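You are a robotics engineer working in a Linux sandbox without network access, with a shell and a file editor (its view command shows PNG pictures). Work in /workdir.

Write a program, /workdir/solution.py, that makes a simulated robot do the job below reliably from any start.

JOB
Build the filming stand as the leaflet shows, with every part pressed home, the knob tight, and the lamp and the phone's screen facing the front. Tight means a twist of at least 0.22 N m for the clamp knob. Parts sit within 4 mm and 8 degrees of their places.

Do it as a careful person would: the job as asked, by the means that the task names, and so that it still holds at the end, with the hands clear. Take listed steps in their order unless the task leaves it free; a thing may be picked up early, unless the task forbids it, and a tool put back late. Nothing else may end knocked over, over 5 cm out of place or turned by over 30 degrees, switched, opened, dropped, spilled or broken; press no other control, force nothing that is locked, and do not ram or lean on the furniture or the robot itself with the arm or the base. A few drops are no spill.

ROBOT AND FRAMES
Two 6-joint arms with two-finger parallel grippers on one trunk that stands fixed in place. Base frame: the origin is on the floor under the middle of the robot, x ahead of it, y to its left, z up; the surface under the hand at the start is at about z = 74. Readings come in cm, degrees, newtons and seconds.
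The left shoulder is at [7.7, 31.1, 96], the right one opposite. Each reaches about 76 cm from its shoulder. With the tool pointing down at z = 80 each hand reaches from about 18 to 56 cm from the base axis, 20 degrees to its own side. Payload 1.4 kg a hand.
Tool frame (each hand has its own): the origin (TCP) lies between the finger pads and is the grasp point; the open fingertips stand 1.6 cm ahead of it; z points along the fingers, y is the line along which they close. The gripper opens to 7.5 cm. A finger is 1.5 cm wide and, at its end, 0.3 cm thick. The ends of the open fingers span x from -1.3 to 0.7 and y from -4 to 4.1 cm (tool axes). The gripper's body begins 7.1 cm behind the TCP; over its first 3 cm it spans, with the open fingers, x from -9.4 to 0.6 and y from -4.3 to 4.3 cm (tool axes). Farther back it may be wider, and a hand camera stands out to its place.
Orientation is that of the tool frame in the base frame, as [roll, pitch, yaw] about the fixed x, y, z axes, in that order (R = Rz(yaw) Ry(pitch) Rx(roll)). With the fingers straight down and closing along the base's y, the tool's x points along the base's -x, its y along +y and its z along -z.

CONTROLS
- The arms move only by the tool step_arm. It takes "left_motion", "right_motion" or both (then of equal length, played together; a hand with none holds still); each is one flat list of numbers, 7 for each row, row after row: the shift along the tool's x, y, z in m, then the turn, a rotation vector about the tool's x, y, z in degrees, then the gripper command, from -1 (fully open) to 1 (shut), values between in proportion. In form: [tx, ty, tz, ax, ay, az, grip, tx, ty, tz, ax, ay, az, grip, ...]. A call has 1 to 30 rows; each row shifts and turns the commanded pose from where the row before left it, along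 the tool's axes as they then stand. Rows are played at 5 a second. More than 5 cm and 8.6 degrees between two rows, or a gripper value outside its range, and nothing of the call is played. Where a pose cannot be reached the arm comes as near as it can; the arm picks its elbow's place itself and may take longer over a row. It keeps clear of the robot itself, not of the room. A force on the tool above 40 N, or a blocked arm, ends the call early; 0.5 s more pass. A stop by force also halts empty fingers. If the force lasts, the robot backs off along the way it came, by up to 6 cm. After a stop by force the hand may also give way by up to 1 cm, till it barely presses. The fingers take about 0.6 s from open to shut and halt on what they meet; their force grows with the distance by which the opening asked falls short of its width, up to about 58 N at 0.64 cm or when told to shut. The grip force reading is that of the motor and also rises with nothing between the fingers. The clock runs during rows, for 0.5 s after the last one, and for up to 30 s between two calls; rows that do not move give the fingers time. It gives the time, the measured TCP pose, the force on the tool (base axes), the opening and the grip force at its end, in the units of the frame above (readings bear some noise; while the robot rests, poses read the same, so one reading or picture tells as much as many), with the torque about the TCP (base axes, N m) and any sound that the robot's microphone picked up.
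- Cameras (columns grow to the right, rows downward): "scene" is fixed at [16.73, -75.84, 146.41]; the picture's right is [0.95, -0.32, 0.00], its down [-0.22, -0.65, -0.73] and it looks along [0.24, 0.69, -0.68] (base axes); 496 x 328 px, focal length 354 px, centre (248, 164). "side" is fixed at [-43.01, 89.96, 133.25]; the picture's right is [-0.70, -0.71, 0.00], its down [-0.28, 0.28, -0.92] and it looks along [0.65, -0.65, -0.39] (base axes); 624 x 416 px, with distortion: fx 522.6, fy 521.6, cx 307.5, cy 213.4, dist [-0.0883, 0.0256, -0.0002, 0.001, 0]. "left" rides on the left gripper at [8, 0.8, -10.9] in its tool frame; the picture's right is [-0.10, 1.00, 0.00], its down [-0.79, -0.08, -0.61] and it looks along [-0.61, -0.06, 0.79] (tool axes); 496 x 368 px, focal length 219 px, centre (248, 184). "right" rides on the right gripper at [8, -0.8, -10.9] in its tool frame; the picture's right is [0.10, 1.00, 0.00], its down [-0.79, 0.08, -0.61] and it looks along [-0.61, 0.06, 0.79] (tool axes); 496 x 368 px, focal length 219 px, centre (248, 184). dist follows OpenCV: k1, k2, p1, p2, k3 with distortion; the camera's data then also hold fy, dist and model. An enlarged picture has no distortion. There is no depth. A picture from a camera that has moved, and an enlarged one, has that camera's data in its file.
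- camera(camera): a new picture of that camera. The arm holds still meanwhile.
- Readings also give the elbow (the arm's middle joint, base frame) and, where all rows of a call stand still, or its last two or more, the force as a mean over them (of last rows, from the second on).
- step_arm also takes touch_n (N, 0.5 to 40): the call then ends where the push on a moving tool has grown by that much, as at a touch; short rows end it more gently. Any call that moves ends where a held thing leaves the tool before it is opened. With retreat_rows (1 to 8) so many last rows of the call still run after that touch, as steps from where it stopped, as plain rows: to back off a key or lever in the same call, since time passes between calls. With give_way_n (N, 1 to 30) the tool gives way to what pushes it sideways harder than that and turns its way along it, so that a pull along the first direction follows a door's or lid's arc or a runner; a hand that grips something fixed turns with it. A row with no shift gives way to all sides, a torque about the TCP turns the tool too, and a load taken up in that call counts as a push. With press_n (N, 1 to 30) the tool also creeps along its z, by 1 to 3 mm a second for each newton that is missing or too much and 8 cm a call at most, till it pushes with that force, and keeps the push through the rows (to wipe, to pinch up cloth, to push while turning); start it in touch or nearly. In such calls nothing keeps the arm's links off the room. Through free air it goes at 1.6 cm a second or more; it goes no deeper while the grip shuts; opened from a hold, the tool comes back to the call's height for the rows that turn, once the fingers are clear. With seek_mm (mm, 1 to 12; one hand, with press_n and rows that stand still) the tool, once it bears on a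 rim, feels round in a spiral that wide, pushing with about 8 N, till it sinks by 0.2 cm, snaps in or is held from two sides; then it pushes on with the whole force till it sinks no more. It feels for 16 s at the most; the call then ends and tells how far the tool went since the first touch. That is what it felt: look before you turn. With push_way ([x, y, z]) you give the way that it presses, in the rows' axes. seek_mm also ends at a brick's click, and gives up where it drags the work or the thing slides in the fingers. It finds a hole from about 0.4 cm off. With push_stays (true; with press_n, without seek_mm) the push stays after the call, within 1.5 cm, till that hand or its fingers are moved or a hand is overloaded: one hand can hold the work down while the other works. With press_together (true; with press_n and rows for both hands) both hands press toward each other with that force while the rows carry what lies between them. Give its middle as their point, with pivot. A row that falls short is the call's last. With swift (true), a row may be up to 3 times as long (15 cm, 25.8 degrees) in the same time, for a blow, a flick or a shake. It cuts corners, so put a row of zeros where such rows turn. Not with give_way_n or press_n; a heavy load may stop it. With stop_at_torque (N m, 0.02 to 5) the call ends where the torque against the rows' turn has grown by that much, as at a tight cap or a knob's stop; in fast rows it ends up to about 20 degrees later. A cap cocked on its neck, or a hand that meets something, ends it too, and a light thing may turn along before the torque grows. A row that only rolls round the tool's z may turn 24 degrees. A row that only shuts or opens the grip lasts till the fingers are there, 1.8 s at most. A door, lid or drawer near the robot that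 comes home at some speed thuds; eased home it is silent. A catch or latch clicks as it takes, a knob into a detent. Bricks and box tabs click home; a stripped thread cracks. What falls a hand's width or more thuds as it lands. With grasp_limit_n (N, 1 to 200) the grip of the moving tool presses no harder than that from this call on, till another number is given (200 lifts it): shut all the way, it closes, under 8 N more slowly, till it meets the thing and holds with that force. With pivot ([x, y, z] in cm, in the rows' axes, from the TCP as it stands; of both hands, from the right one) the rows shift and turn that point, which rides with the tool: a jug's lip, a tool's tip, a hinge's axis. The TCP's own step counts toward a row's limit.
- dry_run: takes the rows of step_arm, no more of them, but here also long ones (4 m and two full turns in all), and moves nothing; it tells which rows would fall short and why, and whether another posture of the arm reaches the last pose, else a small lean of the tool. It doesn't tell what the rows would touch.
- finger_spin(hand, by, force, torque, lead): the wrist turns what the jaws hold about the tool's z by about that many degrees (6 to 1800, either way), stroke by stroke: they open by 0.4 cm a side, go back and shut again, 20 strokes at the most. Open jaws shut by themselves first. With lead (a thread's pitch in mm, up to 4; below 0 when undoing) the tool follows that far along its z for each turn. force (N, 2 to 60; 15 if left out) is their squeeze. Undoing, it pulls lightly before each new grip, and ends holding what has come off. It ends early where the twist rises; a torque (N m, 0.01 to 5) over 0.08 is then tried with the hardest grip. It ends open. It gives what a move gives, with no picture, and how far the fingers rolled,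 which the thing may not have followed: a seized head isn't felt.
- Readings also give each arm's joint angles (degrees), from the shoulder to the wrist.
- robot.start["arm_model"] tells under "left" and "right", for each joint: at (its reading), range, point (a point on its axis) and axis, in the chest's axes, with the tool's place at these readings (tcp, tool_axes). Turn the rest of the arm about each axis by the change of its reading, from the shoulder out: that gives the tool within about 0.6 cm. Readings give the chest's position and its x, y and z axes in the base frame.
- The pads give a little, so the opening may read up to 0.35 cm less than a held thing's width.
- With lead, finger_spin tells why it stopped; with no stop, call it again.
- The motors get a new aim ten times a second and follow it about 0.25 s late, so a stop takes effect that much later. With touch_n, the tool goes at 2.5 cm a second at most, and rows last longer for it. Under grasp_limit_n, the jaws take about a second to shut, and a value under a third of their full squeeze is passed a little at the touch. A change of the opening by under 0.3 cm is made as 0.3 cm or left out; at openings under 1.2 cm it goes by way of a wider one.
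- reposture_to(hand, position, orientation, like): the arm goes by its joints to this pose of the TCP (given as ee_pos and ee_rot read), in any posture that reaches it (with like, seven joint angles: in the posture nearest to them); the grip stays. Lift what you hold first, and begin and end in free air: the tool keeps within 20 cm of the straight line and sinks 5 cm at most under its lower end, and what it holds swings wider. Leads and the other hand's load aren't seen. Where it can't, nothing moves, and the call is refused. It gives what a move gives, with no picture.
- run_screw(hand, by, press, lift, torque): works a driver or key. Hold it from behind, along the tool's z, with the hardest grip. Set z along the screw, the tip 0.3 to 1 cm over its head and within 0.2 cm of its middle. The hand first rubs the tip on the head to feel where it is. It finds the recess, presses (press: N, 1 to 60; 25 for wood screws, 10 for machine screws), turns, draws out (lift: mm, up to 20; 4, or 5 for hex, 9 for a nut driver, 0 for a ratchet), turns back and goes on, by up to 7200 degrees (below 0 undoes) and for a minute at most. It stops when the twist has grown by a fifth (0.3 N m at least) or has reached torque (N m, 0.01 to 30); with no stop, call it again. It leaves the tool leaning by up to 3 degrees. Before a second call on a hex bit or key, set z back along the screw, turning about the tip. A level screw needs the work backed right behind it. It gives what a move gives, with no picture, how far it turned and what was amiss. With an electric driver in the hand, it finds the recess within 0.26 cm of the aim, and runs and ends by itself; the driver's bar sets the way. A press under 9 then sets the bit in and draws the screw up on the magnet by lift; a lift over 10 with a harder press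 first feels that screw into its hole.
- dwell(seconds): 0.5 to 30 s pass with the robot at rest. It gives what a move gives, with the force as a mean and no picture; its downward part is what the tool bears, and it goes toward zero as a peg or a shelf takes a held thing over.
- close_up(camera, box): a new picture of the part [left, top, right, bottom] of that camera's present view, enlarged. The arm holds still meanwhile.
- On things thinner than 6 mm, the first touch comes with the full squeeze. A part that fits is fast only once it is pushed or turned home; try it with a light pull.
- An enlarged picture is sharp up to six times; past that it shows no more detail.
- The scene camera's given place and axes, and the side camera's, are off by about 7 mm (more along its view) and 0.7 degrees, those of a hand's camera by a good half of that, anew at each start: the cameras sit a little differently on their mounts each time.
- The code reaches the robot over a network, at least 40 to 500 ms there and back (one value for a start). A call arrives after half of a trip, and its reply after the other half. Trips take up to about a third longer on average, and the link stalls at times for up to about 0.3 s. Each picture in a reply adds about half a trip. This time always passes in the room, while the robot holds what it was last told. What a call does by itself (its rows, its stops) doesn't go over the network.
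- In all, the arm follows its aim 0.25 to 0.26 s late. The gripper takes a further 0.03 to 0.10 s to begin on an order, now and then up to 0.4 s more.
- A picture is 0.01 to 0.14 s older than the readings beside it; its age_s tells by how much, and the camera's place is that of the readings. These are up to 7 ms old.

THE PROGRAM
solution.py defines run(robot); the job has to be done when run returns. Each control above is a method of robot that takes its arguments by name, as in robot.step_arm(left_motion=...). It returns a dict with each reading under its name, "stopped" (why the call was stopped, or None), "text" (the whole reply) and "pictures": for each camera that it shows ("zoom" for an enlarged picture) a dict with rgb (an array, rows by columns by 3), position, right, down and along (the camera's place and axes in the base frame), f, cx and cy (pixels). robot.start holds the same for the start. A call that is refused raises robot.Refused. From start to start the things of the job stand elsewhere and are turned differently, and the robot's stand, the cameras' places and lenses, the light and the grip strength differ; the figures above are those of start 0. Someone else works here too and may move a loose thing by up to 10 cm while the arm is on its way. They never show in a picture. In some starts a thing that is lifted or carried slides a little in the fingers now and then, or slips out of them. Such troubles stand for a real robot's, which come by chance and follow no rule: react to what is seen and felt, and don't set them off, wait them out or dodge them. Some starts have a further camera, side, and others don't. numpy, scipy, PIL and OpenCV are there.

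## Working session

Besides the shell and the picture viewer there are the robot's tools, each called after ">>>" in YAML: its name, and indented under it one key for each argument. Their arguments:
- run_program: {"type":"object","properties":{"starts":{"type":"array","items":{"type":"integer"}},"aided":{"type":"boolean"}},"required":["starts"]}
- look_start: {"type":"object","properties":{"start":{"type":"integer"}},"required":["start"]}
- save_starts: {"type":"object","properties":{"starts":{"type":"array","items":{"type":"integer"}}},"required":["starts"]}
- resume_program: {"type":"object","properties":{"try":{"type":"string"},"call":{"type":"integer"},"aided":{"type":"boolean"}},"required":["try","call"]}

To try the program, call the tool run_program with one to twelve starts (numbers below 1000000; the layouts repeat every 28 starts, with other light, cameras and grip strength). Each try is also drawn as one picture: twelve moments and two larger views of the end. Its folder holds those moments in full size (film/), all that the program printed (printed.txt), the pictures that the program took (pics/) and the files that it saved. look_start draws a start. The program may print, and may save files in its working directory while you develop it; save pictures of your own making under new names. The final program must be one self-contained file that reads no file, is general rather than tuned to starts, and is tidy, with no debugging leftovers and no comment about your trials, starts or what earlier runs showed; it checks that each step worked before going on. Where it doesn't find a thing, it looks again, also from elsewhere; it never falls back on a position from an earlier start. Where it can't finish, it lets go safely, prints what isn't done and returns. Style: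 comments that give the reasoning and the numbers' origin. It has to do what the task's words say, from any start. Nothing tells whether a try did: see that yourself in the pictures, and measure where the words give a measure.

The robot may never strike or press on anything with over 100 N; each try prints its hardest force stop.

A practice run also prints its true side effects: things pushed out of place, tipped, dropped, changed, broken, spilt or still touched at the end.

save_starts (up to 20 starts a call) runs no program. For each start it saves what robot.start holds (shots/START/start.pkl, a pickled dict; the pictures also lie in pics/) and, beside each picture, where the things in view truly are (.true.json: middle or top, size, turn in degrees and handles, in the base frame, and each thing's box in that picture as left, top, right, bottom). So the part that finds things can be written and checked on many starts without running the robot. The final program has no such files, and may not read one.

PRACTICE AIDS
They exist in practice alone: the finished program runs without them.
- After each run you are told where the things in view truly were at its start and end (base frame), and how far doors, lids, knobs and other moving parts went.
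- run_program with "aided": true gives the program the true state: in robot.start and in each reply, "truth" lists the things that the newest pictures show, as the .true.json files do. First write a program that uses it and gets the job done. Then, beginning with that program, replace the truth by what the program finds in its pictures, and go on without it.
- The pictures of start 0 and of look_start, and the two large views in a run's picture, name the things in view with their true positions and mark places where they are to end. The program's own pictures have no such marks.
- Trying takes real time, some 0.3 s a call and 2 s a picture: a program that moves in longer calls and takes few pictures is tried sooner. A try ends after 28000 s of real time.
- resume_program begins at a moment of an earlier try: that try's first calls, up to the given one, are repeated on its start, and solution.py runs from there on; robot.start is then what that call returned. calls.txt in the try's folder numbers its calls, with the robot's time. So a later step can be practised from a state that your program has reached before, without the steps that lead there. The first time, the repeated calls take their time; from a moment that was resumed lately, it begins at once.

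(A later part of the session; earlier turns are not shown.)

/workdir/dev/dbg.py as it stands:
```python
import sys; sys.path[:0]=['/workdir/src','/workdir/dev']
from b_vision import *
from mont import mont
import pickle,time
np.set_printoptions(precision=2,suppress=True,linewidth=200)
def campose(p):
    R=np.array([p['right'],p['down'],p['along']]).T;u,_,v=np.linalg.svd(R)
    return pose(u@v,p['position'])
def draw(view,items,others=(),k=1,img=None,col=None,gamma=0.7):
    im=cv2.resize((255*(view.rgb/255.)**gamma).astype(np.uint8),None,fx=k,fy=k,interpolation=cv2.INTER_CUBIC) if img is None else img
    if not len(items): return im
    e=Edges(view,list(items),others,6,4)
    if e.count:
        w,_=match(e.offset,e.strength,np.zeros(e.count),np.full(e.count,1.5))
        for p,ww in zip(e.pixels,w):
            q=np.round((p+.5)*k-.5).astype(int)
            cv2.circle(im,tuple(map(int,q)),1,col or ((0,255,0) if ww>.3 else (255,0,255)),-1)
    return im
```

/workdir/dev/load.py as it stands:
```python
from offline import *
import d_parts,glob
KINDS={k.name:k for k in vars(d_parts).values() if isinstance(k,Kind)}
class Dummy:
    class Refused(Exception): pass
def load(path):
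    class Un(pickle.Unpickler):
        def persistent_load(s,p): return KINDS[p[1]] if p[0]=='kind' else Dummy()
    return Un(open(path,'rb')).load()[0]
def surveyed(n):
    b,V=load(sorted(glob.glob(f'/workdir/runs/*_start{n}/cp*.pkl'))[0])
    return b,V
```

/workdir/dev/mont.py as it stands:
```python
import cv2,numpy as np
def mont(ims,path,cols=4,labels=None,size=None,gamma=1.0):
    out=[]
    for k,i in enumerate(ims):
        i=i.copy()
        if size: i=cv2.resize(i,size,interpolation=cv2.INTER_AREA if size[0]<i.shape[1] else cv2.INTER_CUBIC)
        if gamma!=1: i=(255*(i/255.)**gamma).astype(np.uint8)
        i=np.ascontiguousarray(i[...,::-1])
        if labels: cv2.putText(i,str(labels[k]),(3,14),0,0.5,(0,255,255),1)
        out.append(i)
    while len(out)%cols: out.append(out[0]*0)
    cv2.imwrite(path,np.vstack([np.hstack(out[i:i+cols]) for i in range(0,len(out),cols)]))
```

```bash
cd /workdir && ls runs/042_start68 | grep -v "^cp\|^o[0-9]" ; ls runs/042_start68/pics | head -70 | tr '\n' ' '; cat dev/harness.py | head -120
```

```text
calls.txt
film
film.png
log.txt
pics
printed.txt
solution.py
000_left.json 000_left.png 000_right.json 000_right.png 000_scene.json 000_scene.png 000_side.json 000_side.png 001_zoom.json 001_zoom.png 005_zoom.json 005_zoom.png 009_zoom.json 009_zoom.png 010_zoom.json 010_zoom.png 011_zoom.json 011_zoom.png 012_zoom.json 012_zoom.png 013_zoom.json 013_zoom.png 014_zoom.json 014_zoom.png 015_zoom.json 015_zoom.png 017_zoom.json 017_zoom.png 018_zoom.json 018_zoom.png 021_zoom.json 021_zoom.png 022_zoom.json 022_zoom.png 023_zoom.json 023_zoom.png 024_zoom.json 024_zoom.png 025_zoom.json 025_zoom.png 026_zoom.json 026_zoom.png 029_zoom.json 029_zoom.png 031_zoom.json 031_zoom.png 034_zoom.json 034_zoom.png 036_zoom.json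 036_zoom.png 039_zoom.json 039_zoom.png 041_zoom.json 041_zoom.png 047_zoom.json 047_zoom.png 049_zoom.json 049_zoom.png 052_zoom.json 052_zoom.png 054_zoom.json 054_zoom.png 057_zoom.json 057_zoom.png 059_zoom.json 059_zoom.png 065_zoom.json 065_zoom.png 067_zoom.json 067_zoom.png from offline import *
import traceback
LOG=open('log.txt','w')
def log(*a): print(*a,file=LOG,flush=True)
DEG=np.array([1,1,1,57.3,57.3,57.3])
class Proxy:
    def __init__(s,r): s._r=r;s.start=r.start;s.Refused=r.Refused;s.n=0;s.last=r.start;s.truth=r.start.get('truth');s.verbose=False
    def __getattr__(s,name):
        f=getattr(s._r,name)
        def call(**k):
            s.n+=1
            try: r=f(**k)
            except s.Refused as e: log('  REFUSED',name,str(e)[:300]);raise
            if r.get('truth'): s.truth=r['truth']
            if 't' in r: s.last=r
            known=('t','stopped','text','pictures','truth','chest position','chest axes')
            extra={a:b for a,b in r.items() if a not in known and not any(a.endswith(e) for e in('_ee_pos','_ee_rot','_ft_force','_ft_torque','_width','_gripper_force','_joint angles','_elbow','_mean force','stops so far',"z of",'of its own'))}
            if r.get('stopped') or extra or s.verbose: log(f'  [{s.n} t={r.get("t")}]',name,{a:b for a,b in k.items() if 'motion' not in a},'stopped:',r.get('stopped'),extra)
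            return r
        return call
def from_truth(bench,n):
    T=fulltruth(n%28);things={}
    for t in T:
        k=NAMES[t['name']];C=candidates(t)
        th=bench.add(k,C[0],spread(.1,.1,.05,.5,.5,1));th.cands=C;th.truthname=t['name']
    return bench.things
def disambiguate(bench,th,view):
    if len(th.cands)==1: return
    view.camera=view.eye.T
    others=[(t.kind.shape,t.T) for t in bench.things if t is not th and t.kind is not WORK_BOARD]
    F=[fit([view],[(th.kind.shape,np.eye(4))],C,spread(.5,.5,.3,2,2,3),others) for C in th.cands]
    i=int(np.argmax([f.support for f in F]));log('  cands',th.name,[round(f.support,2) for f in F])
    th.reset(bench.room,th.cands[i],spread(.3,.3,.1,1,1,2));bench.lay(th)
    if F[i].support>.4: th.cands=[th.cands[i]]
def truth_of(robot,th):
    c=[t for t in robot.truth or [] if NAMES.get(t['name']) is th.kind]
    if not c: return None
    t=min(c,key=lambda t:norm(t['centre']-th.middle))
    return f"true {t['centre']} yaw {t['yaw']} tilt {t['tilt']} est-true {th.middle-t['centre']}"
COUNT=[0]
def patch():
    obs=Bench.observe
    def observe(self,view,thing,*a,**k):
        T0=thing.T;f=obs(self,view,thing,*a,**k)
        if not hasattr(view,'img'): view.img=None;COUNT[0]+=1;view.no=COUNT[0]
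        if not thing.checked and thing.parent is self.room and not thing.tumbled: return f
        view.camera=view.eye.T
        view.img=draw(view,[(thing.shape,thing.T if f.support>=.35 else f.T)],[(t.kind.shape,t.T) for t in self.things if t is not thing and t.kind is not WORK_BOARD],img=view.img)
        cv2.imwrite(f'o{view.no:03d}.jpg',view.img[...,::-1])
        log(f'  o{view.no} [{self.robot.n}] {thing.name} sup {f.support:.2f} n {f.count} d {between(T0,f.T)*DEG}',truth_of(self.robot,thing) or '')
        return f
    Bench.observe=observe
    st=Arm.settle
    def settle(self,T,point,allowed,*a,**k):
        e0=lever(point-self.T[:3,3])@between(self.T,T);n=self.robot.n;r=st(self,T,point,allowed,*a,**k)
        log(f'  settle {self.robot.n-n} calls: {e0*DEG} -> {lever(point-self.T[:3,3])@between(self.T,T)*DEG}');return r
    Arm.settle=settle
import os,json,d_parts
KINDS={k.name:k for k in vars(d_parts).values() if isinstance(k,Kind)}
def save(obj,robot,tag=''):
    class Pk(pickle.Pickler):
        def persistent_id(s,o):
            if isinstance(o,Kind): return ('kind',o.name)
            if isinstance(o,Proxy): return ('robot',0)
    for o in (obj,getattr(obj,'scout',obj)):
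        for a in ('survey','move_base'): getattr(o,'__dict__',{}).pop(a,None)
    with open(f'cp{robot.n}.pkl','wb') as f: Pk(f).dump((obj,robot.n,robot.truth,robot.last,COUNT[0]))
    log('CHECKPOINT',robot.n,tag)
def resumed(robot):
    """state saved by an earlier try, if this is a resumed one"""
    if robot.start.get('t',9)<.5: return None
    folder,n=open('/workdir/resume.txt').read().split();robot=Proxy(robot)
    class Un(pickle.Unpickler):
        def persistent_load(s,p): return KINDS[p[1]] if p[0]=='kind' else robot
    obj,robot.n,robot.truth,robot.last,COUNT[0]=Un(open(f'/workdir/runs/{folder}/cp{n}.pkl','rb')).load();patch()
    for t in obj.bench.things: t.shape=t.kind.shape
    for e in obj.bench.eyes.values(): pass
    return robot,obj
```

```bash
cd /workdir && cat > dev/m.py <<'E'
# m.py run-folder out cols size files...
import sys,glob
from dbg import *
d=sorted(glob.glob('/workdir/runs/*'+sys.argv[1]))[-1]
ims=[]
for f in sys.argv[4:]:
    p=glob.glob(f'{d}/{f}*.jpg')+glob.glob(f'{d}/pics/{f}*.png')+glob.glob(f'{d}/film/{f}*.png')
    ims.append(cv2.imread(sorted(p)[0])[...,::-1].copy())
w=int(sys.argv[3]);mont(ims,'v/a.png',int(sys.argv[2]),size=(w,w*3//4))
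E
./py dev/m.py start68 3 480 000_scene 000_side 009 010 011 012 013 014 015; python3 -c "
import json;print(json.load(open('runs/042_start68/pics/000_scene.json')))"; grep -n "def mont" -A12 dev/dbg.py
```

```text
{'position': [-62.51, 79.36, 204.45], 'right': [-0.6225, -0.7826, 0.0], 'down': [-0.5324, 0.4235, -0.733], 'along': [0.5736, -0.4563, -0.6803], 'f': 450.6, 'cx': 248.0, 'cy': 164.0, 'age_s': 0.077}
```

View /workdir/v/a.png

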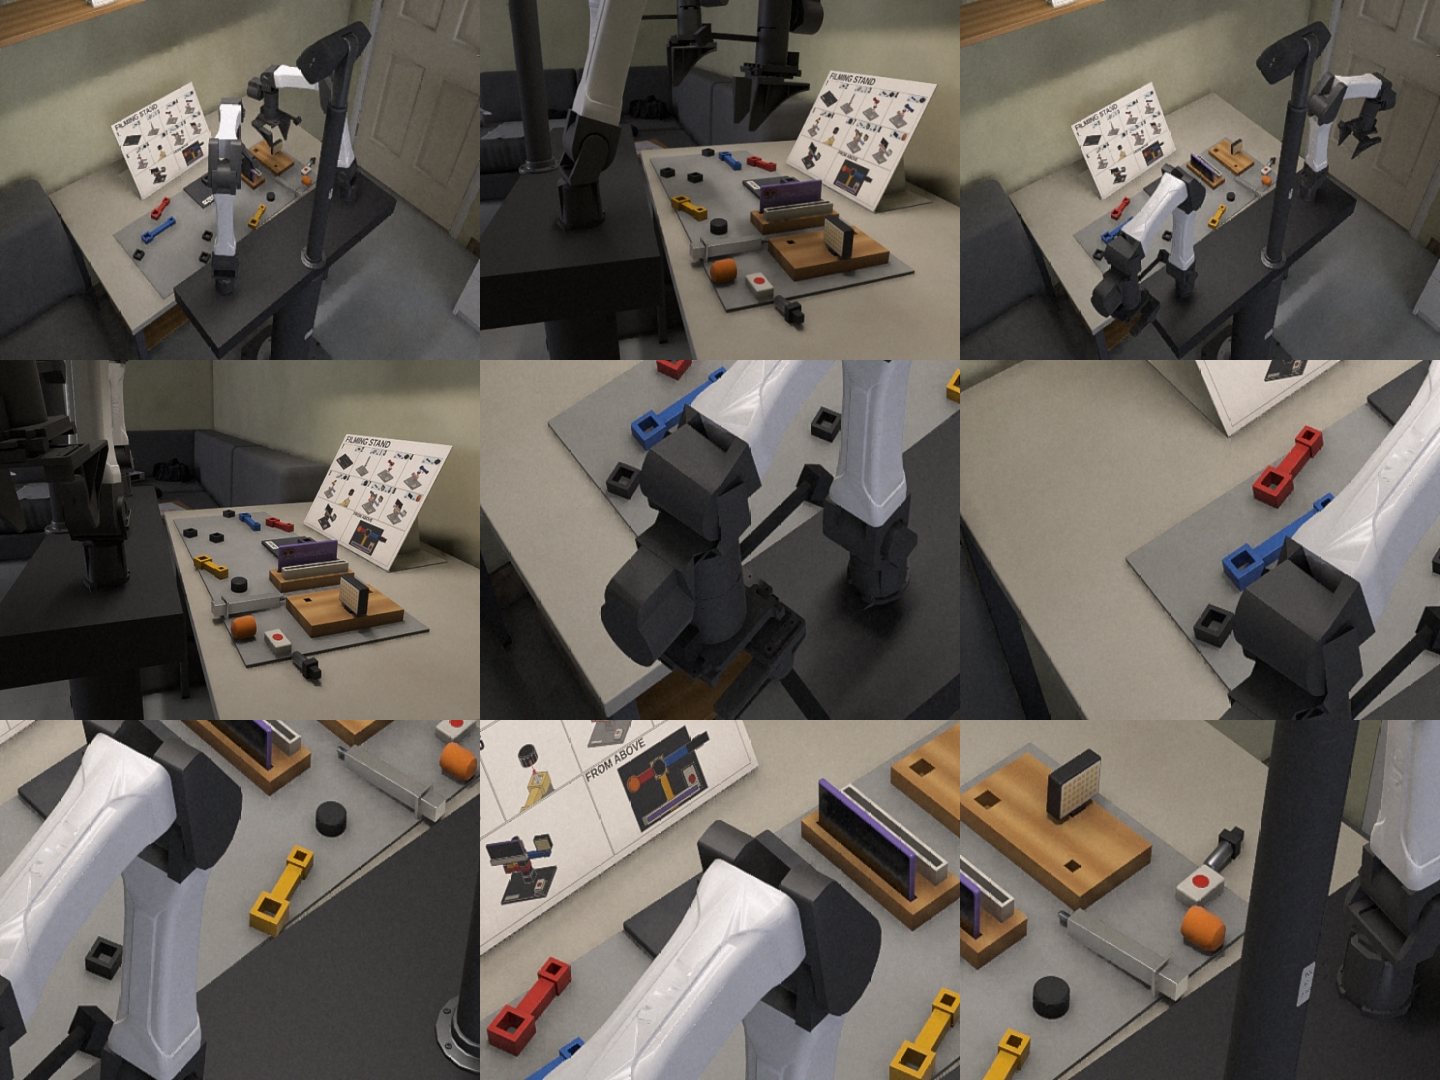

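```bash
cd /workdir && cat s2; cat dev/s2.py; cat dev/offline.py | head -70; ls runs | tail -20 | tr '\n' ' '; du -sh runs; df -h . | tail -1
```

```text
#!/bin/bash
cd /workdir; ./py dev/s2.py 41 42 43 45 47 49 > /tmp/o1 2>&1 & ./py dev/s2.py 50 52 54 56 59 62 > /tmp/o2 2>&1; wait; cat /tmp/o1 /tmp/o2 | sed "s, 0\.\([0-9][0-9]\), \1,g; s,/0\.,/,g; s, ;,;,g"
from load import *
import j_scout,os
from j_scout import Scout
def err(b,kind,T,n):
    ts=[t for t in fulltruth(n%28) if NAMES[t['name']] is kind]
    if not ts: return ''
    bt=[t for t in fulltruth(n%28) if t['name']=='parts block'][0];ref=b.all(PARTS_BLOCK)
    c=apply(T,kind.shape.middle)-((ref[0].middle-bt['centre'])*[1,1,0] if ref else 0);t=min(ts,key=lambda t:norm(c-t['centre']))
    tilt=math.degrees(math.acos(np.clip(T[2,2],-1,1)))
    return f"{norm(c-t['centre']):.1f}cm tilt {tilt:.0f}/{t['tilt']} BAD" if norm(c-t['centre'])>(1.2 if ref else 5) or abs(tilt-t['tilt'])>6 else ''
def copy_with(s,c):
    import copy;s=copy.copy(s);s.clues=[c];return s
def run(n,show=False):
    b,V=surveyed(n);t0=time.time();board=b.board;sc=Scout(b);o=[]
    for v in V[:7]: v.covers.append((TRUNK,inv(v.camera)))
    def lb(): b.things.append(board);return board
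    sc.locate_board=lb;sc.scene_tiles=lambda:V[1:7] if not os.environ.get('NOSCENE') else [];sc.hand_views=lambda *a:V[7:];sc.clear_up=lambda *a:None;b.picture=lambda *a:V[0];b.go=lambda *a:None;b.park=b.calibrate_eye=lambda a:None
    best,admit=Search.best,Search.admit
    adopt=Search.adopt;remember=best
    def logged(s,k,r):
        if k is PHONE: T=inv(b.all(PHONE_BLOCK)[0].T)@r.T;o.append(f'P {heading(T[:,0]):.0f} {T[:3,3]};')
        e=err(b,k,r.T,n)
        if e or r.score<.25 or os.environ.get('ALL'): o.append(f"{k.name[:7]} {r.score:.2f}{'c'*int(r.clear)} {e};")
        return adopt(s,k,r)
    def adm(s,v):
        r=admit(s,v);o.append(f'[{len(r)}/{len(v)}]');return r
    Search.best,Search.admit,Search.adopt=remember,adm,logged
    sc.survey();Search.best,Search.admit,Search.adopt=best,admit,adopt
    o+=['NO '+k.name for k in set(j_scout.LANDMARKS+j_scout.SMALL_PARTS+[LEAFLET]) if len(b.all(k))<1+2*(k is SLEEVE)]
    print(n,f'{time.time()-t0:.0f}s',*o,flush=True)
    return b,V
if __name__=='__main__':
    for n in sys.argv[1:]: b,V=run(int(n))
    for v in V: v.camera=v.eye.T
    mont([draw(v,[(t.kind.shape,t.T) for t in b.things if t.kind is not WORK_BOARD]) for v in V[1:]],'v/a.png',4,size=(496,350))
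from dbg import *
from i_search import *
from gt import fulltruth
NAMES={'stand base':BASE,'spacer sleeve':SLEEVE,'short stand arm':SHORT_ARM,'long stand arm':LONG_ARM,'medium stand arm':MEDIUM_ARM,'shutter remote':REMOTE,'square column':COLUMN,'clamp knob':KNOB,'microphone':MICROPHONE,'foam windscreen':WINDSCREEN,'video lamp':LAMP,'phone cradle':CRADLE,'phone':PHONE,'phone block':PHONE_BLOCK,'parts block':PARTS_BLOCK,'work board':WORK_BOARD}
def candidates(t):
    k=NAMES[t['name']];c=pose(p=t['centre']);m=pose(p=-k.shape.middle)
    extra={'medium stand arm':-90,'short stand arm':180}.get(t['name'],0)
    if t['tilt']<1: return [c@turn(Z,t['yaw']+extra)@m]
    if t['tilt']<20: return [c@turn(Z,t['yaw'])@turn(a,t['tilt'])@turn(Z,extra)@m for a in (X,-X,Y,-Y)]
    return [c@turn(Z,t['yaw']+j*90)@turn(Y,t['tilt'])@turn(Z,r)@m for j in range(4) for r in ((90,270) if k in(LAMP,CRADLE) else (0,))]
class Fake:
    class Refused(Exception): pass
    def __init__(s,n): s.start=pickle.load(open(f'/workdir/shots/{n}/start.pkl','rb'))
def scene(n):
    b=Bench(Fake(n))
    for t in fulltruth(n):
        k=NAMES[t['name']];th=b.add(k,candidates(t)[0],spread(.1,.1,.05,.5,.5,1));th.t=t
    return b
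def layout(n):
    b=Bench(Fake(n))
    for name,T in pickle.load(open('/workdir/dev/layouts.pkl','rb'))[n]: b.add(NAMES[name],T,spread(.1,.1,.05,.5,.5,1))
    return b
def get(b,kind): return [t for t in b.things if t.kind is kind]
COL={'black':(20,20,20),'dark':(70,70,70),'white':(255,255,255),'red':(220,30,30),'blue':(30,80,220),'yellow':(240,200,0),'metal':(170,200,210),'light':(235,235,200),'purple':(130,40,190),'orange':(255,120,0),'wood':(190,140,80),'mat':(150,150,150),'led':(255,255,150),'hole':(0,0,0)}
def topview(b,k=3.0,extra=()):
    im=np.full((int(72*k),int(130*k),3),205,np.uint8)
    px=lambda p:np.c_[(65-p[:,1])*k,(80-p[:,0])*k].round().astype(np.int32)
    S=[(apply(t.T,s.corners),COL[s.colour]) for t in b.things for s in t.kind.shape.solids]+[(s.corners,(90,90,110)) for s in TRUNK.solids]
    for c,col in sorted(S,key=lambda e:e[0][:,2].max()): cv2.fillConvexPoly(im,cv2.convexHull(px(c)),col)
    for shape,T in extra:
        for s in shape.solids: cv2.polylines(im,[cv2.convexHull(px(apply(T,s.corners)))],True,(0,160,0))
    for y in(30,-30): cv2.circle(im,tuple(map(int,px(np.array([[6,y]]))[0])),int(42*k),(180,180,220))
    return im
036_start18 037_start18 038_start18 039_start18 040_start18 041_start41 041_start42 041_start43 041_start45 041_start47 041_start49 041_start50 041_start52 041_start54 041_start56 041_start59 041_start62 042_start68 042_start70 042_start74 2.4G	runs
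/dev/vda        252G  4.0G   78G   5% /
```

```bash
cd /workdir && cat src/b_vision.py src/e_belief.py
```

```text
from a_geom import *

# --------------------------------------------------------------------------------------
# Pictures, and fitting a shape's edges to them.
# --------------------------------------------------------------------------------------
class View:
    """A picture with its pinhole data and the camera's pose."""

    def __init__(self, picture, camera, covers=(), balls=()):
        self.rgb = picture["rgb"]
        self.f, self.centre = picture["f"], np.array([picture["cx"], picture["cy"]]) - 0.5
        self.size = np.array(self.rgb.shape[1::-1])
        self.camera = camera
        self.covers = list(covers)  # (shape, pose in the camera's frame) of the hand and its load
        self.balls = balls          # (centre, radius) of the arms' links

    def project(self, points):
        local = apply(inv(self.camera), points)
        return local[..., :2] / np.maximum(local[..., 2:], 0.5) * self.f + self.centre

    def ground(self, pixels, height):
        """Where the pixels' rays meet level planes."""
        rays = np.concatenate([(pixels - self.centre) / self.f, np.ones(pixels.shape[:-1] + (1,))], -1) @ self.camera[:3, :3].T
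        return self.camera[:3, 3] + rays * ((height - self.camera[2, 3]) / np.minimum(rays[..., 2], -0.02))[..., None]

    def holds(self, pixels, margin=3):
        return ((pixels > margin) & (pixels < self.size - 1 - margin)).all(-1)

    @functools.lru_cache(8)
    def smooth(self, sigma):
        return cv2.GaussianBlur(self.rgb.astype(np.float32), (0, 0), sigma)

    def sample(self, pixels, sigma):
        grid = np.asarray(pixels, np.float32)
        return cv2.remap(self.smooth(sigma), grid[..., 0], grid[..., 1], cv2.INTER_LINEAR,
                         borderMode=cv2.BORDER_REPLICATE)

    def unhidden(self, points, others):
        """Which points lie in the picture and behind neither the hand nor the other things."""
        eye = self.camera[:3, 3]
        seen = self.holds(self.project(points)) & ((points - eye) @ self.camera[:3, 2] > 2)
        for centre, radius in self.balls:
            seen &= ((np.linalg.norm(cross(unit(points - eye), centre - eye), axis=1) > radius)
                     | ((points - eye) @ (centre - eye) < (centre - eye) @ (centre - eye)))
        for shape, T in [(s, self.camera @ T) for s, T in self.covers] + list(others):
            rays = points[seen] - eye
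            middle = apply(T, shape.middle) - eye
            near = np.flatnonzero(seen)[np.linalg.norm(cross(unit(rays), middle), axis=1) < shape.reach]
            if len(near):
                back = inv(T)
                seen[near] = ~shape.hides(apply(back, points[near]), apply(back, eye), 0.1)
        return seen


class Edges:
    """For the edge points of posed shapes in one view: the picture's edges that lie across them."""

    PEAKS = 5

    def __init__(self, view, items, others, search, gap):
        """search: how far to look to either side (pixels); gap: spacing of the points (pixels)."""
        self.view = view
        eye = view.camera[:3, 3]
        parts = []
        for k, (shape, T) in enumerate(items):
            scale = view.f / max(norm(apply(T, shape.middle) - eye), 5)
            points, along, out, index = shape.outline(apply(inv(T), eye), max(1, round(gap / scale / shape.step)))
            points = apply(T, points)
            seen = view.unhidden(points, list(others) + items[:k] + items[k + 1:])
            dark = np.isin(shape.colour[index], ("black", "dark"))
            parts.append(np.c_[points, along @ T[:3, :3].T, out @ T[:3, :3].T, dark, np.full(len(index), k), index][seen])
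        rows = np.vstack(parts)
        pixels = view.project(rows[:, :3])
        tangent = view.project(rows[:, :3] + 0.01 * rows[:, 3:6]) - pixels
        # Edges that run almost along the line of sight are too short to measure.
        keep = np.linalg.norm(tangent, axis=1) * np.linalg.norm(rows[:, :3] - eye, axis=1) > 0.003 * view.f
        rows, self.pixels, tangent = rows[keep], pixels[keep], unit(tangent[keep])
        self.points, self.item, self.index = rows[:, :3], rows[:, 10].astype(int), rows[:, 11].astype(int)
        self.normal = tangent[:, ::-1] * (1, -1)
        self.count = len(rows)
        if self.count:
            outward = ((view.project(self.points + 0.01 * rows[:, 6:9]) - self.pixels) * self.normal).sum(1)
            self.rim = np.abs(rows[:, 6:9]).sum(1) > 0
            self._find(tangent, np.sign(outward) * rows[:, 9], search, gap)

    def _find(self, tangent, brighter, search, gap):
        pitch = 1 if search <= 30 else 2
        steps = np.arange(-int(search / pitch) - 2, int(search / pitch) + 3) * pitch
        line = self.pixels[:, None] + steps[:, None] * self.normal[:, None]
        sigma = 0.8 * pitch
        # Three parallel lines average the grain away along the edge.
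        colours = sum(self.view.sample(line + k * min(gap / 3, 2.5) * tangent[:, None], sigma) for k in (-1, 0, 1)) / 3
        slope = colours[:, 2:] - colours[:, :-2]
        size = np.sqrt((slope ** 2).mean(2))
        left, mid, right = size[:, :-2], size[:, 1:-1], size[:, 2:]
        # An edge counts in full when it stands well above the grain and above 6 % of the brightness.
        floor = 2.5 * np.percentile(size, 35) + 0.06 * colours[:, 2:-2].mean(2)
        strength = mid ** 2 / (mid ** 2 + floor ** 2) * ((mid > left) & (mid >= right))
        # Sharpening puts a faint fringe beside every strong edge.
        strength *= np.minimum(1, (mid / (0.5 * cv2.dilate(size, np.ones((1, 7), np.uint8))[:, 1:-1] + 1e-6)) ** 2)
        strength *= self.view.holds(line[:, 2:-2], 1)
        # A black part's silhouette is seldom brighter than what lies behind it.
        strength *= np.where(slope[:, 1:-1].sum(2) * brighter[:, None] < 0, 0.4, 1)
        place = steps[2:-2] + pitch * 0.5 * (left - right) / np.minimum(left - 2 * mid + right, -1e-6)
        best = np.argsort(-strength, axis=1)[:, :max(self.PEAKS, int(search / 4))]
        self.strength = np.take_along_axis(strength, best, 1)
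        self.offset = np.where(self.strength > 0, np.take_along_axis(place, best, 1), 1e3)

    def jacobian(self, pivot):
        """Pixels that each point moves across its edge for a twist about the pivot."""
        view = self.view
        local = apply(inv(view.camera), self.points)
        across = np.c_[self.normal, -(self.normal * local[:, :2]).sum(1) / local[:, 2]] * (view.f / local[:, 2:])
        across = across @ view.camera[:3, :3].T
        return np.c_[across, cross(self.points - pivot, across)]


def match(offset, strength, moved, sigma):
    """Weight and residual of the picture edge that best explains each point."""
    residual = offset - moved[:, None]
    weight = strength * np.exp(-0.5 * (residual / sigma[:, None]) ** 2)
    best = weight.argmax(1)[:, None]
    return np.take_along_axis(weight, best, 1)[:, 0], np.take_along_axis(residual, best, 1)[:, 0]


class Fit:
    """A fitted pose, with its covariance, the pictures' share of the information, and its support."""

    def __init__(self, T, cov, information, support, count):
        self.T, self.cov, self.information, self.support, self.count = T, cov, information, support, count
        self.score, self.clear = 0.0, False  # set by a search


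RANDOM = np.random.default_rng(1)


def explore(J, offset, strength, mean, cov, blur):
    """The twist under the prior that puts most points on edges, by sampling ever closer round the best."""
    pick = RANDOM.permutation(len(J))[:260]
    J, offset, strength, blur = J[pick], offset[pick], strength[pick], blur[pick]
    root, precision = np.linalg.cholesky(cov), np.linalg.inv(cov)
    swing = np.linalg.norm(J @ root, axis=1)
    rows = np.arange(len(J))
    leaders = np.array([np.zeros(6), mean])
    for scale, count, keep in ((1.0, 700, 10), (0.4, 500, 6), (0.15, 300, 1)):
        sigma = np.maximum(0.3 * scale * swing, blur)
        cell = sigma / 1.5
        grid = np.arange(-40, 41)[None, :, None] * cell[:, None, None]
        table = (strength[:, None] * np.exp(-0.5 * ((grid - offset[:, None]) / sigma[:, None, None]) ** 2)).max(2)
        trials = leaders[np.arange(count) % len(leaders)]
        trials[len(leaders):] += scale * RANDOM.standard_normal((count - len(leaders), 6)) @ root.T
        cells = np.clip(np.rint(trials @ J.T / cell), -40, 40).astype(int) + 40
        score = table[rows, cells].mean(1) - 0.004 * (((trials - mean) @ precision) * (trials - mean)).sum(1)
        leaders = trials[np.argsort(-score)[:keep]]
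    return leaders[0]


def fit(views, items, T0, cov, others=(), start=None, rounds=3, wide=True):
    """Fit the pose of a rigid group of (shape, pose in the group) to views; prior T0 with covariance cov.

    wide: search the whole prior first; otherwise only descend from the start.
    """
    T = T0 if start is None else start
    precision = np.linalg.inv(cov)
    root = np.linalg.cholesky(cov)
    extent = max(norm(apply(P, s.middle)) + s.reach for s, P in items)
    doubt = math.sqrt(np.trace(cov[:3, :3])) + 0.6 * extent * math.sqrt(np.trace(cov[3:, 3:]))
    result = Fit(T, cov, np.zeros((6, 6)), 0.0, 0)
    for stage in range(rounds):
        searching = wide and stage == 0
        found = []
        for view in views:
            scale = view.f / max(min(norm(apply(T @ P, s.middle) - view.camera[:3, 3]) for s, P in items), 8)
            search = np.clip(2 * doubt * scale, 8, 90) if searching else np.clip(0.25 * scale, 6, 14)
            edges = Edges(view, [(s, T @ P) for s, P in items], others, search, 4 if scale < 15 else 6)
            if edges.count:
                # The shapes are true to about 0.2 mm, and an edge is found to about 0.7 pixels.
                found.append((edges, np.full(edges.count, math.hypot(0.7, 0.02 * scale))))
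        if sum(e.count for e, _ in found) < 8:
            return Fit(T, cov, np.zeros((6, 6)), 0.0, 0)
        J = np.vstack([e.jacobian(T[:3, 3]) for e, _ in found])
        peaks = max(e.offset.shape[1] for e, _ in found)
        offset, strength = (np.vstack([np.pad(getattr(e, name), ((0, 0), (0, peaks - e.offset.shape[1]))) for e, _ in found])
                            for name in ("offset", "strength"))
        blur = np.concatenate([b for _, b in found])
        mean = between(T, T0)
        twist = explore(J, offset, strength, mean, cov, 1.5 * blur) if searching else np.zeros(6)
        # Neighbouring points share their errors, so many points count as some 40 independent ones.
        share = min(1.0, 40 * len(found) ** 0.5 / len(J))
        for widen in (3, 3, 2, 2, 1.5, 1.5, 1.5) if stage < rounds - 1 else (2, 1.5, 1.5, 1.5, 1.5):
            weight, residual = match(offset, strength, J @ twist, widen * blur)
            weighted = J.T * (share * weight / (0.6 * blur) ** 2)
            information = weighted @ J
            twist = twist + np.linalg.solve(information + precision, weighted @ residual + precision @ (mean - twist))
        T = nudge(T, twist)
        result = Fit(T, np.linalg.inv(information + precision), information, float(weight.mean()), len(J))
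    return result
from d_parts import *

# --------------------------------------------------------------------------------------
# What is known, and how well. The arms read some degrees off and the cameras sit askew, so
# one Kalman filter holds their errors together with the places of all things. Each picture
# then corrects whichever of them is most in doubt.
# --------------------------------------------------------------------------------------
class Belief:
    def __init__(self):
        self.x, self.P = np.zeros(0), np.zeros((0, 0))

    def add(self, cov):
        """New variables; returns their slot."""
        slot = slice(len(self.x), len(self.x) + len(cov))
        self.x, self.P = np.pad(self.x, (0, len(cov))), np.pad(self.P, (0, len(cov)))
        self.P[slot, slot] = cov
        return slot

    def zeros(self):
        return np.zeros((6, len(self.x)))

    def covariance(self, H):
        return H @ self.P @ H.T

    def define(self, slot, H, noise):
        """Let a slot's error be H times the present errors, plus some noise."""
        shared, own = H @ self.P, self.covariance(H) + noise
        self.x[slot], self.P[slot], self.P[:, slot] = 0, shared, shared.T
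        self.P[slot, slot] = own

    def fade(self, slot, keep, cov):
        """Let a slot forget part of its value and tend back to its first covariance."""
        self.x[slot] *= keep
        self.P[slot] *= keep
        self.P[:, slot] *= keep
        self.P[slot, slot] += (1 - keep ** 2) * cov

    def update(self, H, information, evidence, floor):
        """Take in a measurement of H x in information form; it is never trusted beyond the floor."""
        gain = self.P @ H.T @ inv(np.eye(len(H)) + information @ (self.covariance(H) + floor))
        self.x += gain @ evidence
        self.P -= gain @ information @ H @ self.P
        self.P = (self.P + self.P.T) / 2


def turned(T):
    """Carries a twist from a frame's own axes to its parent's."""
    return np.kron(np.eye(2), T[:3, :3])


class Room:
    """The parent of all frames that ride on nothing."""

    def __init__(self):
        self.belief, self.T = Belief(), np.eye(4)

    def jacobian(self, point):
        return self.belief.zeros()


class Frame:
    """A pose in a parent frame, known but for a small twist."""

    def __init__(self, parent, local, cov):
        self.belief, self.parent, self.anchor = parent.belief, parent, local
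        self.slot = self.belief.add(cov)

    @property
    def local(self):
        return nudge(self.anchor, self.belief.x[self.slot])

    @property
    def T(self):
        return self.parent.T @ self.local

    def jacobian(self, point):
        """The twist about a point in the room that each of the filter's variables gives this frame."""
        H = self.parent.jacobian(point)
        H[:, self.slot] += lever(point - self.T[:3, 3]) @ turned(self.parent.T)
        return H

    def reset(self, parent, local, cov):
        """Start anew from a pose in a parent frame."""
        self.parent, self.anchor = parent, local
        self.belief.define(self.slot, self.belief.zeros(), cov)

    def hand_to(self, parent):
        """Ride on another frame from now on, from the same pose and with the same doubts."""
        T = self.T
        H = turned(parent.T).T @ (self.jacobian(T[:3, 3]) - parent.jacobian(T[:3, 3]))
        self.belief.define(self.slot, H, 0)
        self.parent, self.anchor = parent, inv(parent.T) @ T

    def loosen(self, cov):
        """It may have moved in its parent frame by this much."""
        self.belief.P[self.slot, self.slot] += cov


class Thing(Frame):
    def __init__(self, kind, parent, local, cov):
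        super().__init__(parent, local, cov)
        self.kind, self.name, self.shape = kind, kind.name, kind.shape
        self.sure = False     # a search has left no doubt of what it is and how it lies
        self.checked = False  # seen from near since it last may have moved
        self.tumbled = False  # it has fallen, and may lie any way up

    @property
    def middle(self):
        return apply(self.T, self.kind.shape.middle)

    @property
    def corners(self):
        return apply(self.T, self.kind.body.corners)
```

```bash
cd /workdir && ./l2 74 "STEP windscreen" "settle\|cands\|^    \|^  o.*\] \(sle\|short\|long\|med\|col\|base\|cla\|shu\|cra\|lamp\|pho\)" 150 | sed 's/yaw.*tilt/t/; s/est-true/e/' | awk '/STEP over/{exit} {print}' | head -48
```

```text
runs/042_start74
[1174 t=2051 cpu=162] STEP windscreen 
 o244 [1178] windscreen sup .67 n 62 d [-.09 -.07 .09 -.04 -.02 .44] true [33.1, -36.0, 76.1] t 89 e [.67 .02 .13]
 adopt windscreen .29 clear [33.8 -36. 76.3] tilt 90 1 views
[1178 t=2064 cpu=164] GRASP windscreen right cost 5.1 slant 0 at [33.8 -36. 76.3] grip [-.7 -. 1.3]
 o245 [1180] windscreen sup .65 n 167 d [.08 -.05 -.03 .12 -.21 -.16] true [33.1, -36.0, 76.1] t 89 e [.69 -.01 .18]
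 width 2.52 want 3.1 off [-.02 -.13 .03 -.35 .11 -.29]
 [1194 t=2084.4] step_arm {} stopped: stopped in row 1 (right hand): the held thing left the tool; the commanded pose is now the measured one {'stoppe
 o246 [1196] windscreen sup .51 n 49 d [-.02 .32 -.15 .07 -.05 .42] true [32.9, -35.7, 78.9] t 88 e [.69 -.13 -.01]
 in hand [.42 -.03 .23 -.04 .42 -.4]
 direct inf
 o247 [1198] windscreen sup .58 n 49 d [-.03 -.01 .05 .04 -.15 .14] true [31.7, -17.9, 94.1] t 47 e [.47 -.1 -.02]
[1198 t=2090 cpu=165] GRASP windscreen left cost 4.8 slant 47 at [32.2 -18. 94.1] grip [. . 3.2]
 o248 [1201] windscreen sup .62 n 52 d [-.21 .05 .19 .88 .25 .04] true [31.6, -17.8, 94.1] t 47 e [.46 -.25 .16]
 o249 [1203] windscreen sup .59 n 82 d [-.15 .1 .01 .07 .33 .19] true [31.6, -17.8, 94.1] t 47 e [.44 -.25 .16]
 width 2.56 want 3.1 off [.22 -.13 .48 .93 .08 .81]
 [1219 t=2119.7] step_arm {} stopped: stopped in row 1 (left hand): the held thing left the tool; the commanded pose is now the measured one {'stopped
 o250 [1222] windscreen sup .42 n 52 d [. .05 -.1 1.83 .49 .5] true [31.5, -18.1, 94.4] t 44 e [.54 -.27 .13]
 in hand [.48 .08 .23 -1.77 .77 .1]
 direct .6
 o251 [1224] windscreen sup .45 n 52 d [-.04 -.02 .06 .34 .08 .09] true [38.2, 20.0, 91.6] t 2 e [.1 .27 -.12]
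[1224 t=2134 cpu=166] FIT left cost .6 slant 2 short .0
 o252 [1225] microphone sup .53 n 58 d [-.01 . .01 -.02 -.04 -.07] true [38.8, 20.0, 83.9] t 0 e [-.03 .18 .11]
 o252 [1225] windscreen sup .37 n 14 d [.02 .08 -.14 .06 -.04 .01] true [38.2, 20.0, 91.6] t 2 e [.08 .21 -.16]
 o253 [1230] microphone sup .72 n 73 d [.02 .01 -.01 .01 .09 -.14] true [38.8, 20.0, 83.9] t 0 e [-.03 .18 .1]
 o253 [1230] windscreen sup .45 n 52 d [-.02 -.03 .06 .13 .14 .17] true [38.7, 20.1, 90.2] t 1 e [.08 .17 -.11]
 o254 [1238] microphone sup .72 n 83 d [-.19 .13 .19 .04 .07 .06] true [38.8, 20.0, 83.9] t 0 e [-.03 .19 .11]
 o254 [1238] windscreen sup .85 n 18 d [-1.55 .88 1.42 .12 -.29 .05] true [38.7, 20.0, 89.5] t 1 e [.01 .12 .11]
 o255 [1239] microphone sup .58 n 39 d [-.01 -.15 .06 .07 -. -.04] true [38.8, 20.0, 83.9] t 0 e [-.04 .2 .12]
 o255 [1239] windscreen sup .66 n 14 d [-.43 -2.35 .55 .08 .13 .04] true [38.7, 20.0, 89.5] t 1 e [-. .14 .1]
 o256 [1240] microphone sup .71 n 121 d [.01 .01 .01 -.06 .05 -.13] true [38.8, 20.0, 83.9] t 0 e [-.04 .21 .12]
 o256 [1240] windscreen sup .47 n 52 d [-.02 -.01 .06 .46 .28 .06] true [38.7, 20.0, 89.5] t 1 e [-. .14 .08]
 tap[1244] aim [.01 .] hover [-.07 -.05] land [-.48 .02] h -.13 rot [-.2 .7 .5]
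 tap[1249] aim [.01 .] hover [.06 .14] land [-.57 .23] h -.11 rot [.1 .1 .4]
 tap[1254] aim [.01 .] hover [-.07 .01] land [-.44 .15] h -.12 rot [-.1 .3 .4]
 tap[1259] aim [.01 .] hover [.02 .07] land [-.33 .19] h -.12 rot [-.1 .2 .8]
 tap[1264] aim [.01 .] hover [-.13 -.03] land [-.46 .1] h -.13 rot [-.3 .3 .5]
 tap[1269] aim [.01 .] hover [-.08 .09] land [-.26 .16] h -.07 rot [-.2 -.1 .5]
 tap[1274] aim [.01 .] hover [-.14 .07] land [-.41 .12] h -.13 rot [-.2 .2 .5]
 tap[1279] aim [.01 .] hover [-.08 .1] land [-.45 .18] h -.14 rot [-.1 .3 .5]
 o257 [1284] microphone sup .71 n 72 d [.01 .01 -.01 -.01 .06 -.04] true [38.8, 20.0, 83.9] t 0 e [-.04 .21 .11]
 o257 [1284] windscreen sup .47 n 52 d [-.02 -.02 .07 .28 .08 .02] true [38.7, 20.1, 90.0] t 1 e [-.03 .18 .05]
 o258 [1292] microphone sup .71 n 82 d [-.2 .13 .19 .02 .06 .05] true [38.8, 20.0, 83.9] t 0 e [-.04 .21 .12]
 o258 [1292] windscreen sup .88 n 17 d [-1.42 .88 1.19 .1 -.19 .02] true [38.7, 20.1, 89.4] t 1 e [-.02 .14 .09]
 o259 [1293] microphone sup .59 n 39 d [-.01 -.14 .05 .06 -. .01] true [38.8, 20.0, 83.9] t 0 e [-.06 .23 .12]
 o259 [1293] windscreen sup .69 n 14 d [-.32 -1.87 .43 .04 .03 -.] true [38.7, 20.1, 89.4] t 1 e [-.03 .16 .08]
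 o260 [1294] microphone sup .71 n 126 d [.03 .03 . -.07 .11 -.07] true [38.8, 20.0, 83.9] t 0 e [-.06 .23 .12]
 o260 [1294] windscreen sup .47 n 52 d [-.02 -.03 .07 .21 .07 .] true [38.7, 20.1, 89.3] t 1 e [-. .18 .19]
```

```bash
cd /workdir && grep "tap\[" runs/042_start74/log.txt | sed 's/  */ /g; s/\[ /[/g; s/ \]/]/g; s/\([[ -]\)0\./\1./g; s/ rot.*//' | tail -n 36 | awk 'NR%3==0' ; echo; grep -h "tap\[\|STEP" runs/042_start70/log.txt | sed 's/  */ /g; s/\[ /[/g; s/ \]/]/g; s/\([[ -]\)0\./\1./g; s/.*STEP//' | tr '\n' ' ' | sed 's/tap\[[0-9]*\]/\n/g' | cut -c1-110; sed -n 75,112p src/h_plan.py
```

```text
 tap[1298] aim [-.01 -.01] hover [-.08 -.01] land [-.59 .08] h -.13
 tap[1313] aim [-.01 -.01] hover [-.16 .03] land [-.57 .09] h -.13
 tap[1328] aim [-.01 -.01] hover [-.04 .04] land [-.5 .11] h -.12
 tap[1354] aim [.03 .] hover [-.08 -.01] land [-.45 .05] h -.13
 tap[1369] aim [.03 .] hover [.16 -.04] land [-.22 .02] h -.13
 tap[1384] aim [.03 .] hover [.02 .02] land [-.41 .1] h -.12
 tap[1419] aim [. .01] hover [-.08 .07] land [-.27 .1] h -.07
 tap[1434] aim [. .01] hover [-.12 .05] land [-.52 .11] h -.14
 tap[1455] aim [-.01 .] hover [-.03 .03] land [-.5 .09] h -.14
 tap[1470] aim [-.01 .] hover [.09 -.] land [-.32 .06] h -.13
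 tap[1484] aim [-.01 .] hover [.01 -.03] land [-.36 .1] h -.16
 tap[1508] aim [-.02 .01] hover [-.02 -.02] land [-.09 -.] h -.62

 base  base  shutter remote   
 aim [.01 .] hover [-.06 -.08] land [.05 -.16] h -.54 rot [-.3 .4 -.5]  column   
 aim [-.01 .] hover [-.14 .02] land [-.22 .07] h -.03 rot [-. -.1 -.]  
 aim [-. .] hover [-.04 .02] land [-.05 -.] h -.57 rot [.1 -. .]  sleeve   
 aim [-. .] hover [-.02 -.05] land [-.05 -.07] h -.74 rot [.3 -.3 -.]  short arm   
 aim [-. -.] hover [-.06 .03] land [.03 -.05] h -1.04 rot [-.1 .3 .1]  sleeve   
 aim [.01 -.] hover [.02 -.01] land [-.04 .01] h -.93 rot [.1 -. .1]  long arm   
 aim [.01 .] hover [-.05 .02] land [-.29 .1] h -.25 rot [.7 .1 -.6]  
 aim [.01 .] hover [-.02 .08] land [-.08 -.06] h -1.18 rot [.5 .1 -.2]  sleeve   
 aim [. -.] hover [. -.02] land [-.2 .07] h -.11 rot [.2 .1 -.2]  
 aim [.01 .] hover [-.16 .04] land [-.03 -.01] h -.95 rot [.1 -.3 -.4]  medium arm   
 aim [-. .01] hover [.03 .] land [-.04 .06] h -.92 rot [.2 -. -.]  clamp knob   
 aim [. -.01] hover [-.01 -.08] land [-.21 -.19] h -.06 rot [-.9 .6 .2]  
 aim [. -.01] hover [.14 -.01] land [-.06 .05] h -.10 rot [-.2 -. .4]  
 aim [.03 -.03] hover [-.01 .] land [-.21 .03] h -.07 rot [-.3 .4 .2]  
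 aim [.03 -.03] hover [.02 .03] land [-.1 .06] h -.00 rot [-.1 . .4]  
 aim [.03 -.03] hover [.01 .02] land [-.1 -.04] h -.06 rot [-.5 .4 .3]  
 aim [.05 -.03] hover [.08 .] land [.02 .04] h -.01 rot [-.4 -.4 .1]  
 aim [.05 -.05] hover [.18 -.09] land [-.05 .07] h -.09 rot [-.3 -.3 .3]  
 aim [.06 -.06] hover [.22 -.05] land [.09 -.23] h .02 rot [-.8 -.7 .1]  
 aim [.02 -.] hover [.05 -.03] land [-.16 .09] h -.12 rot [-.3 .3 .]  
 aim [.02 -.] hover [.18 -.07] land [.04 .09] h -.87 rot [-. -. .2]  cradle   
 aim [-. .01] hover [.01 -.03] land [-.05 .02] h -.94 rot [-.2 -.1 -.1]  lamp   
 aim [. .01] hover [.07 -.01] land [-.01 .02] h -1.05 rot [-.2 .4 1.1]  microphone   
 aim [. .01] hover [-.22 .02] land [-.07 -.03] h -.83 rot [-.3 -.6 .8]  phone   
 aim [-.02 -.] hover [-.04 -.06] land [-.15 -.17] h -.56 rot [-.5 -.4 -.]  phone   windscreen   
 aim [.01 -.01] hover [.19 .01] land [-.25 .02] h -.84 rot [-.3 .9 .6]  windscreen   windscreen afresh  
 aim [-.01 -.] hover [-.03 -.05] land [-.06 -.01] h -.48 rot [-.3 .1 -.1]  over 
    It may be let go up to short above the pose. finish: "press", "turn", or "slide" for
    what slides home by its own weight.
    """

    def __init__(self, parent, local, depth=0.0, finish=None, short=0.0, stud=0.0):
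        self.parent, self.local, self.depth, self.finish = parent, local, depth, finish
        self.short, self.rise = short, depth + stud + 1.2

    @property
    def T(self):
        return self.parent.T @ self.local


class Pick:
    """An arm, its tool's pose in the thing's frame, the width there and the opening to come in with."""

    def __init__(self, cost, arm, grasp, width, opening, ease=0.0, skewed=False):
        self.cost, self.arm, self.grasp, self.width, self.opening = cost, arm, grasp, width, opening
        self.ease, self.skewed = ease, skewed


class Drop:
    """Where an arm's load is to go: a goal, the thing's turn there, and how far short it is let go."""

    def __init__(self, cost, arm, goal, symmetry=np.eye(4), short=0.0):
        self.cost, self.arm, self.goal, self.symmetry, self.short = cost, arm, goal, symmetry, short

    @property
    def T(self):
        return self.goal.T @ self.symmetry


def slant(tools):
    return np.degrees(np.arccos(np.clip(-tools[..., 2, 2], -1, 1)))


def wrist_lever(tools):
    """How far to the side of the TCP the wrist stands."""
```

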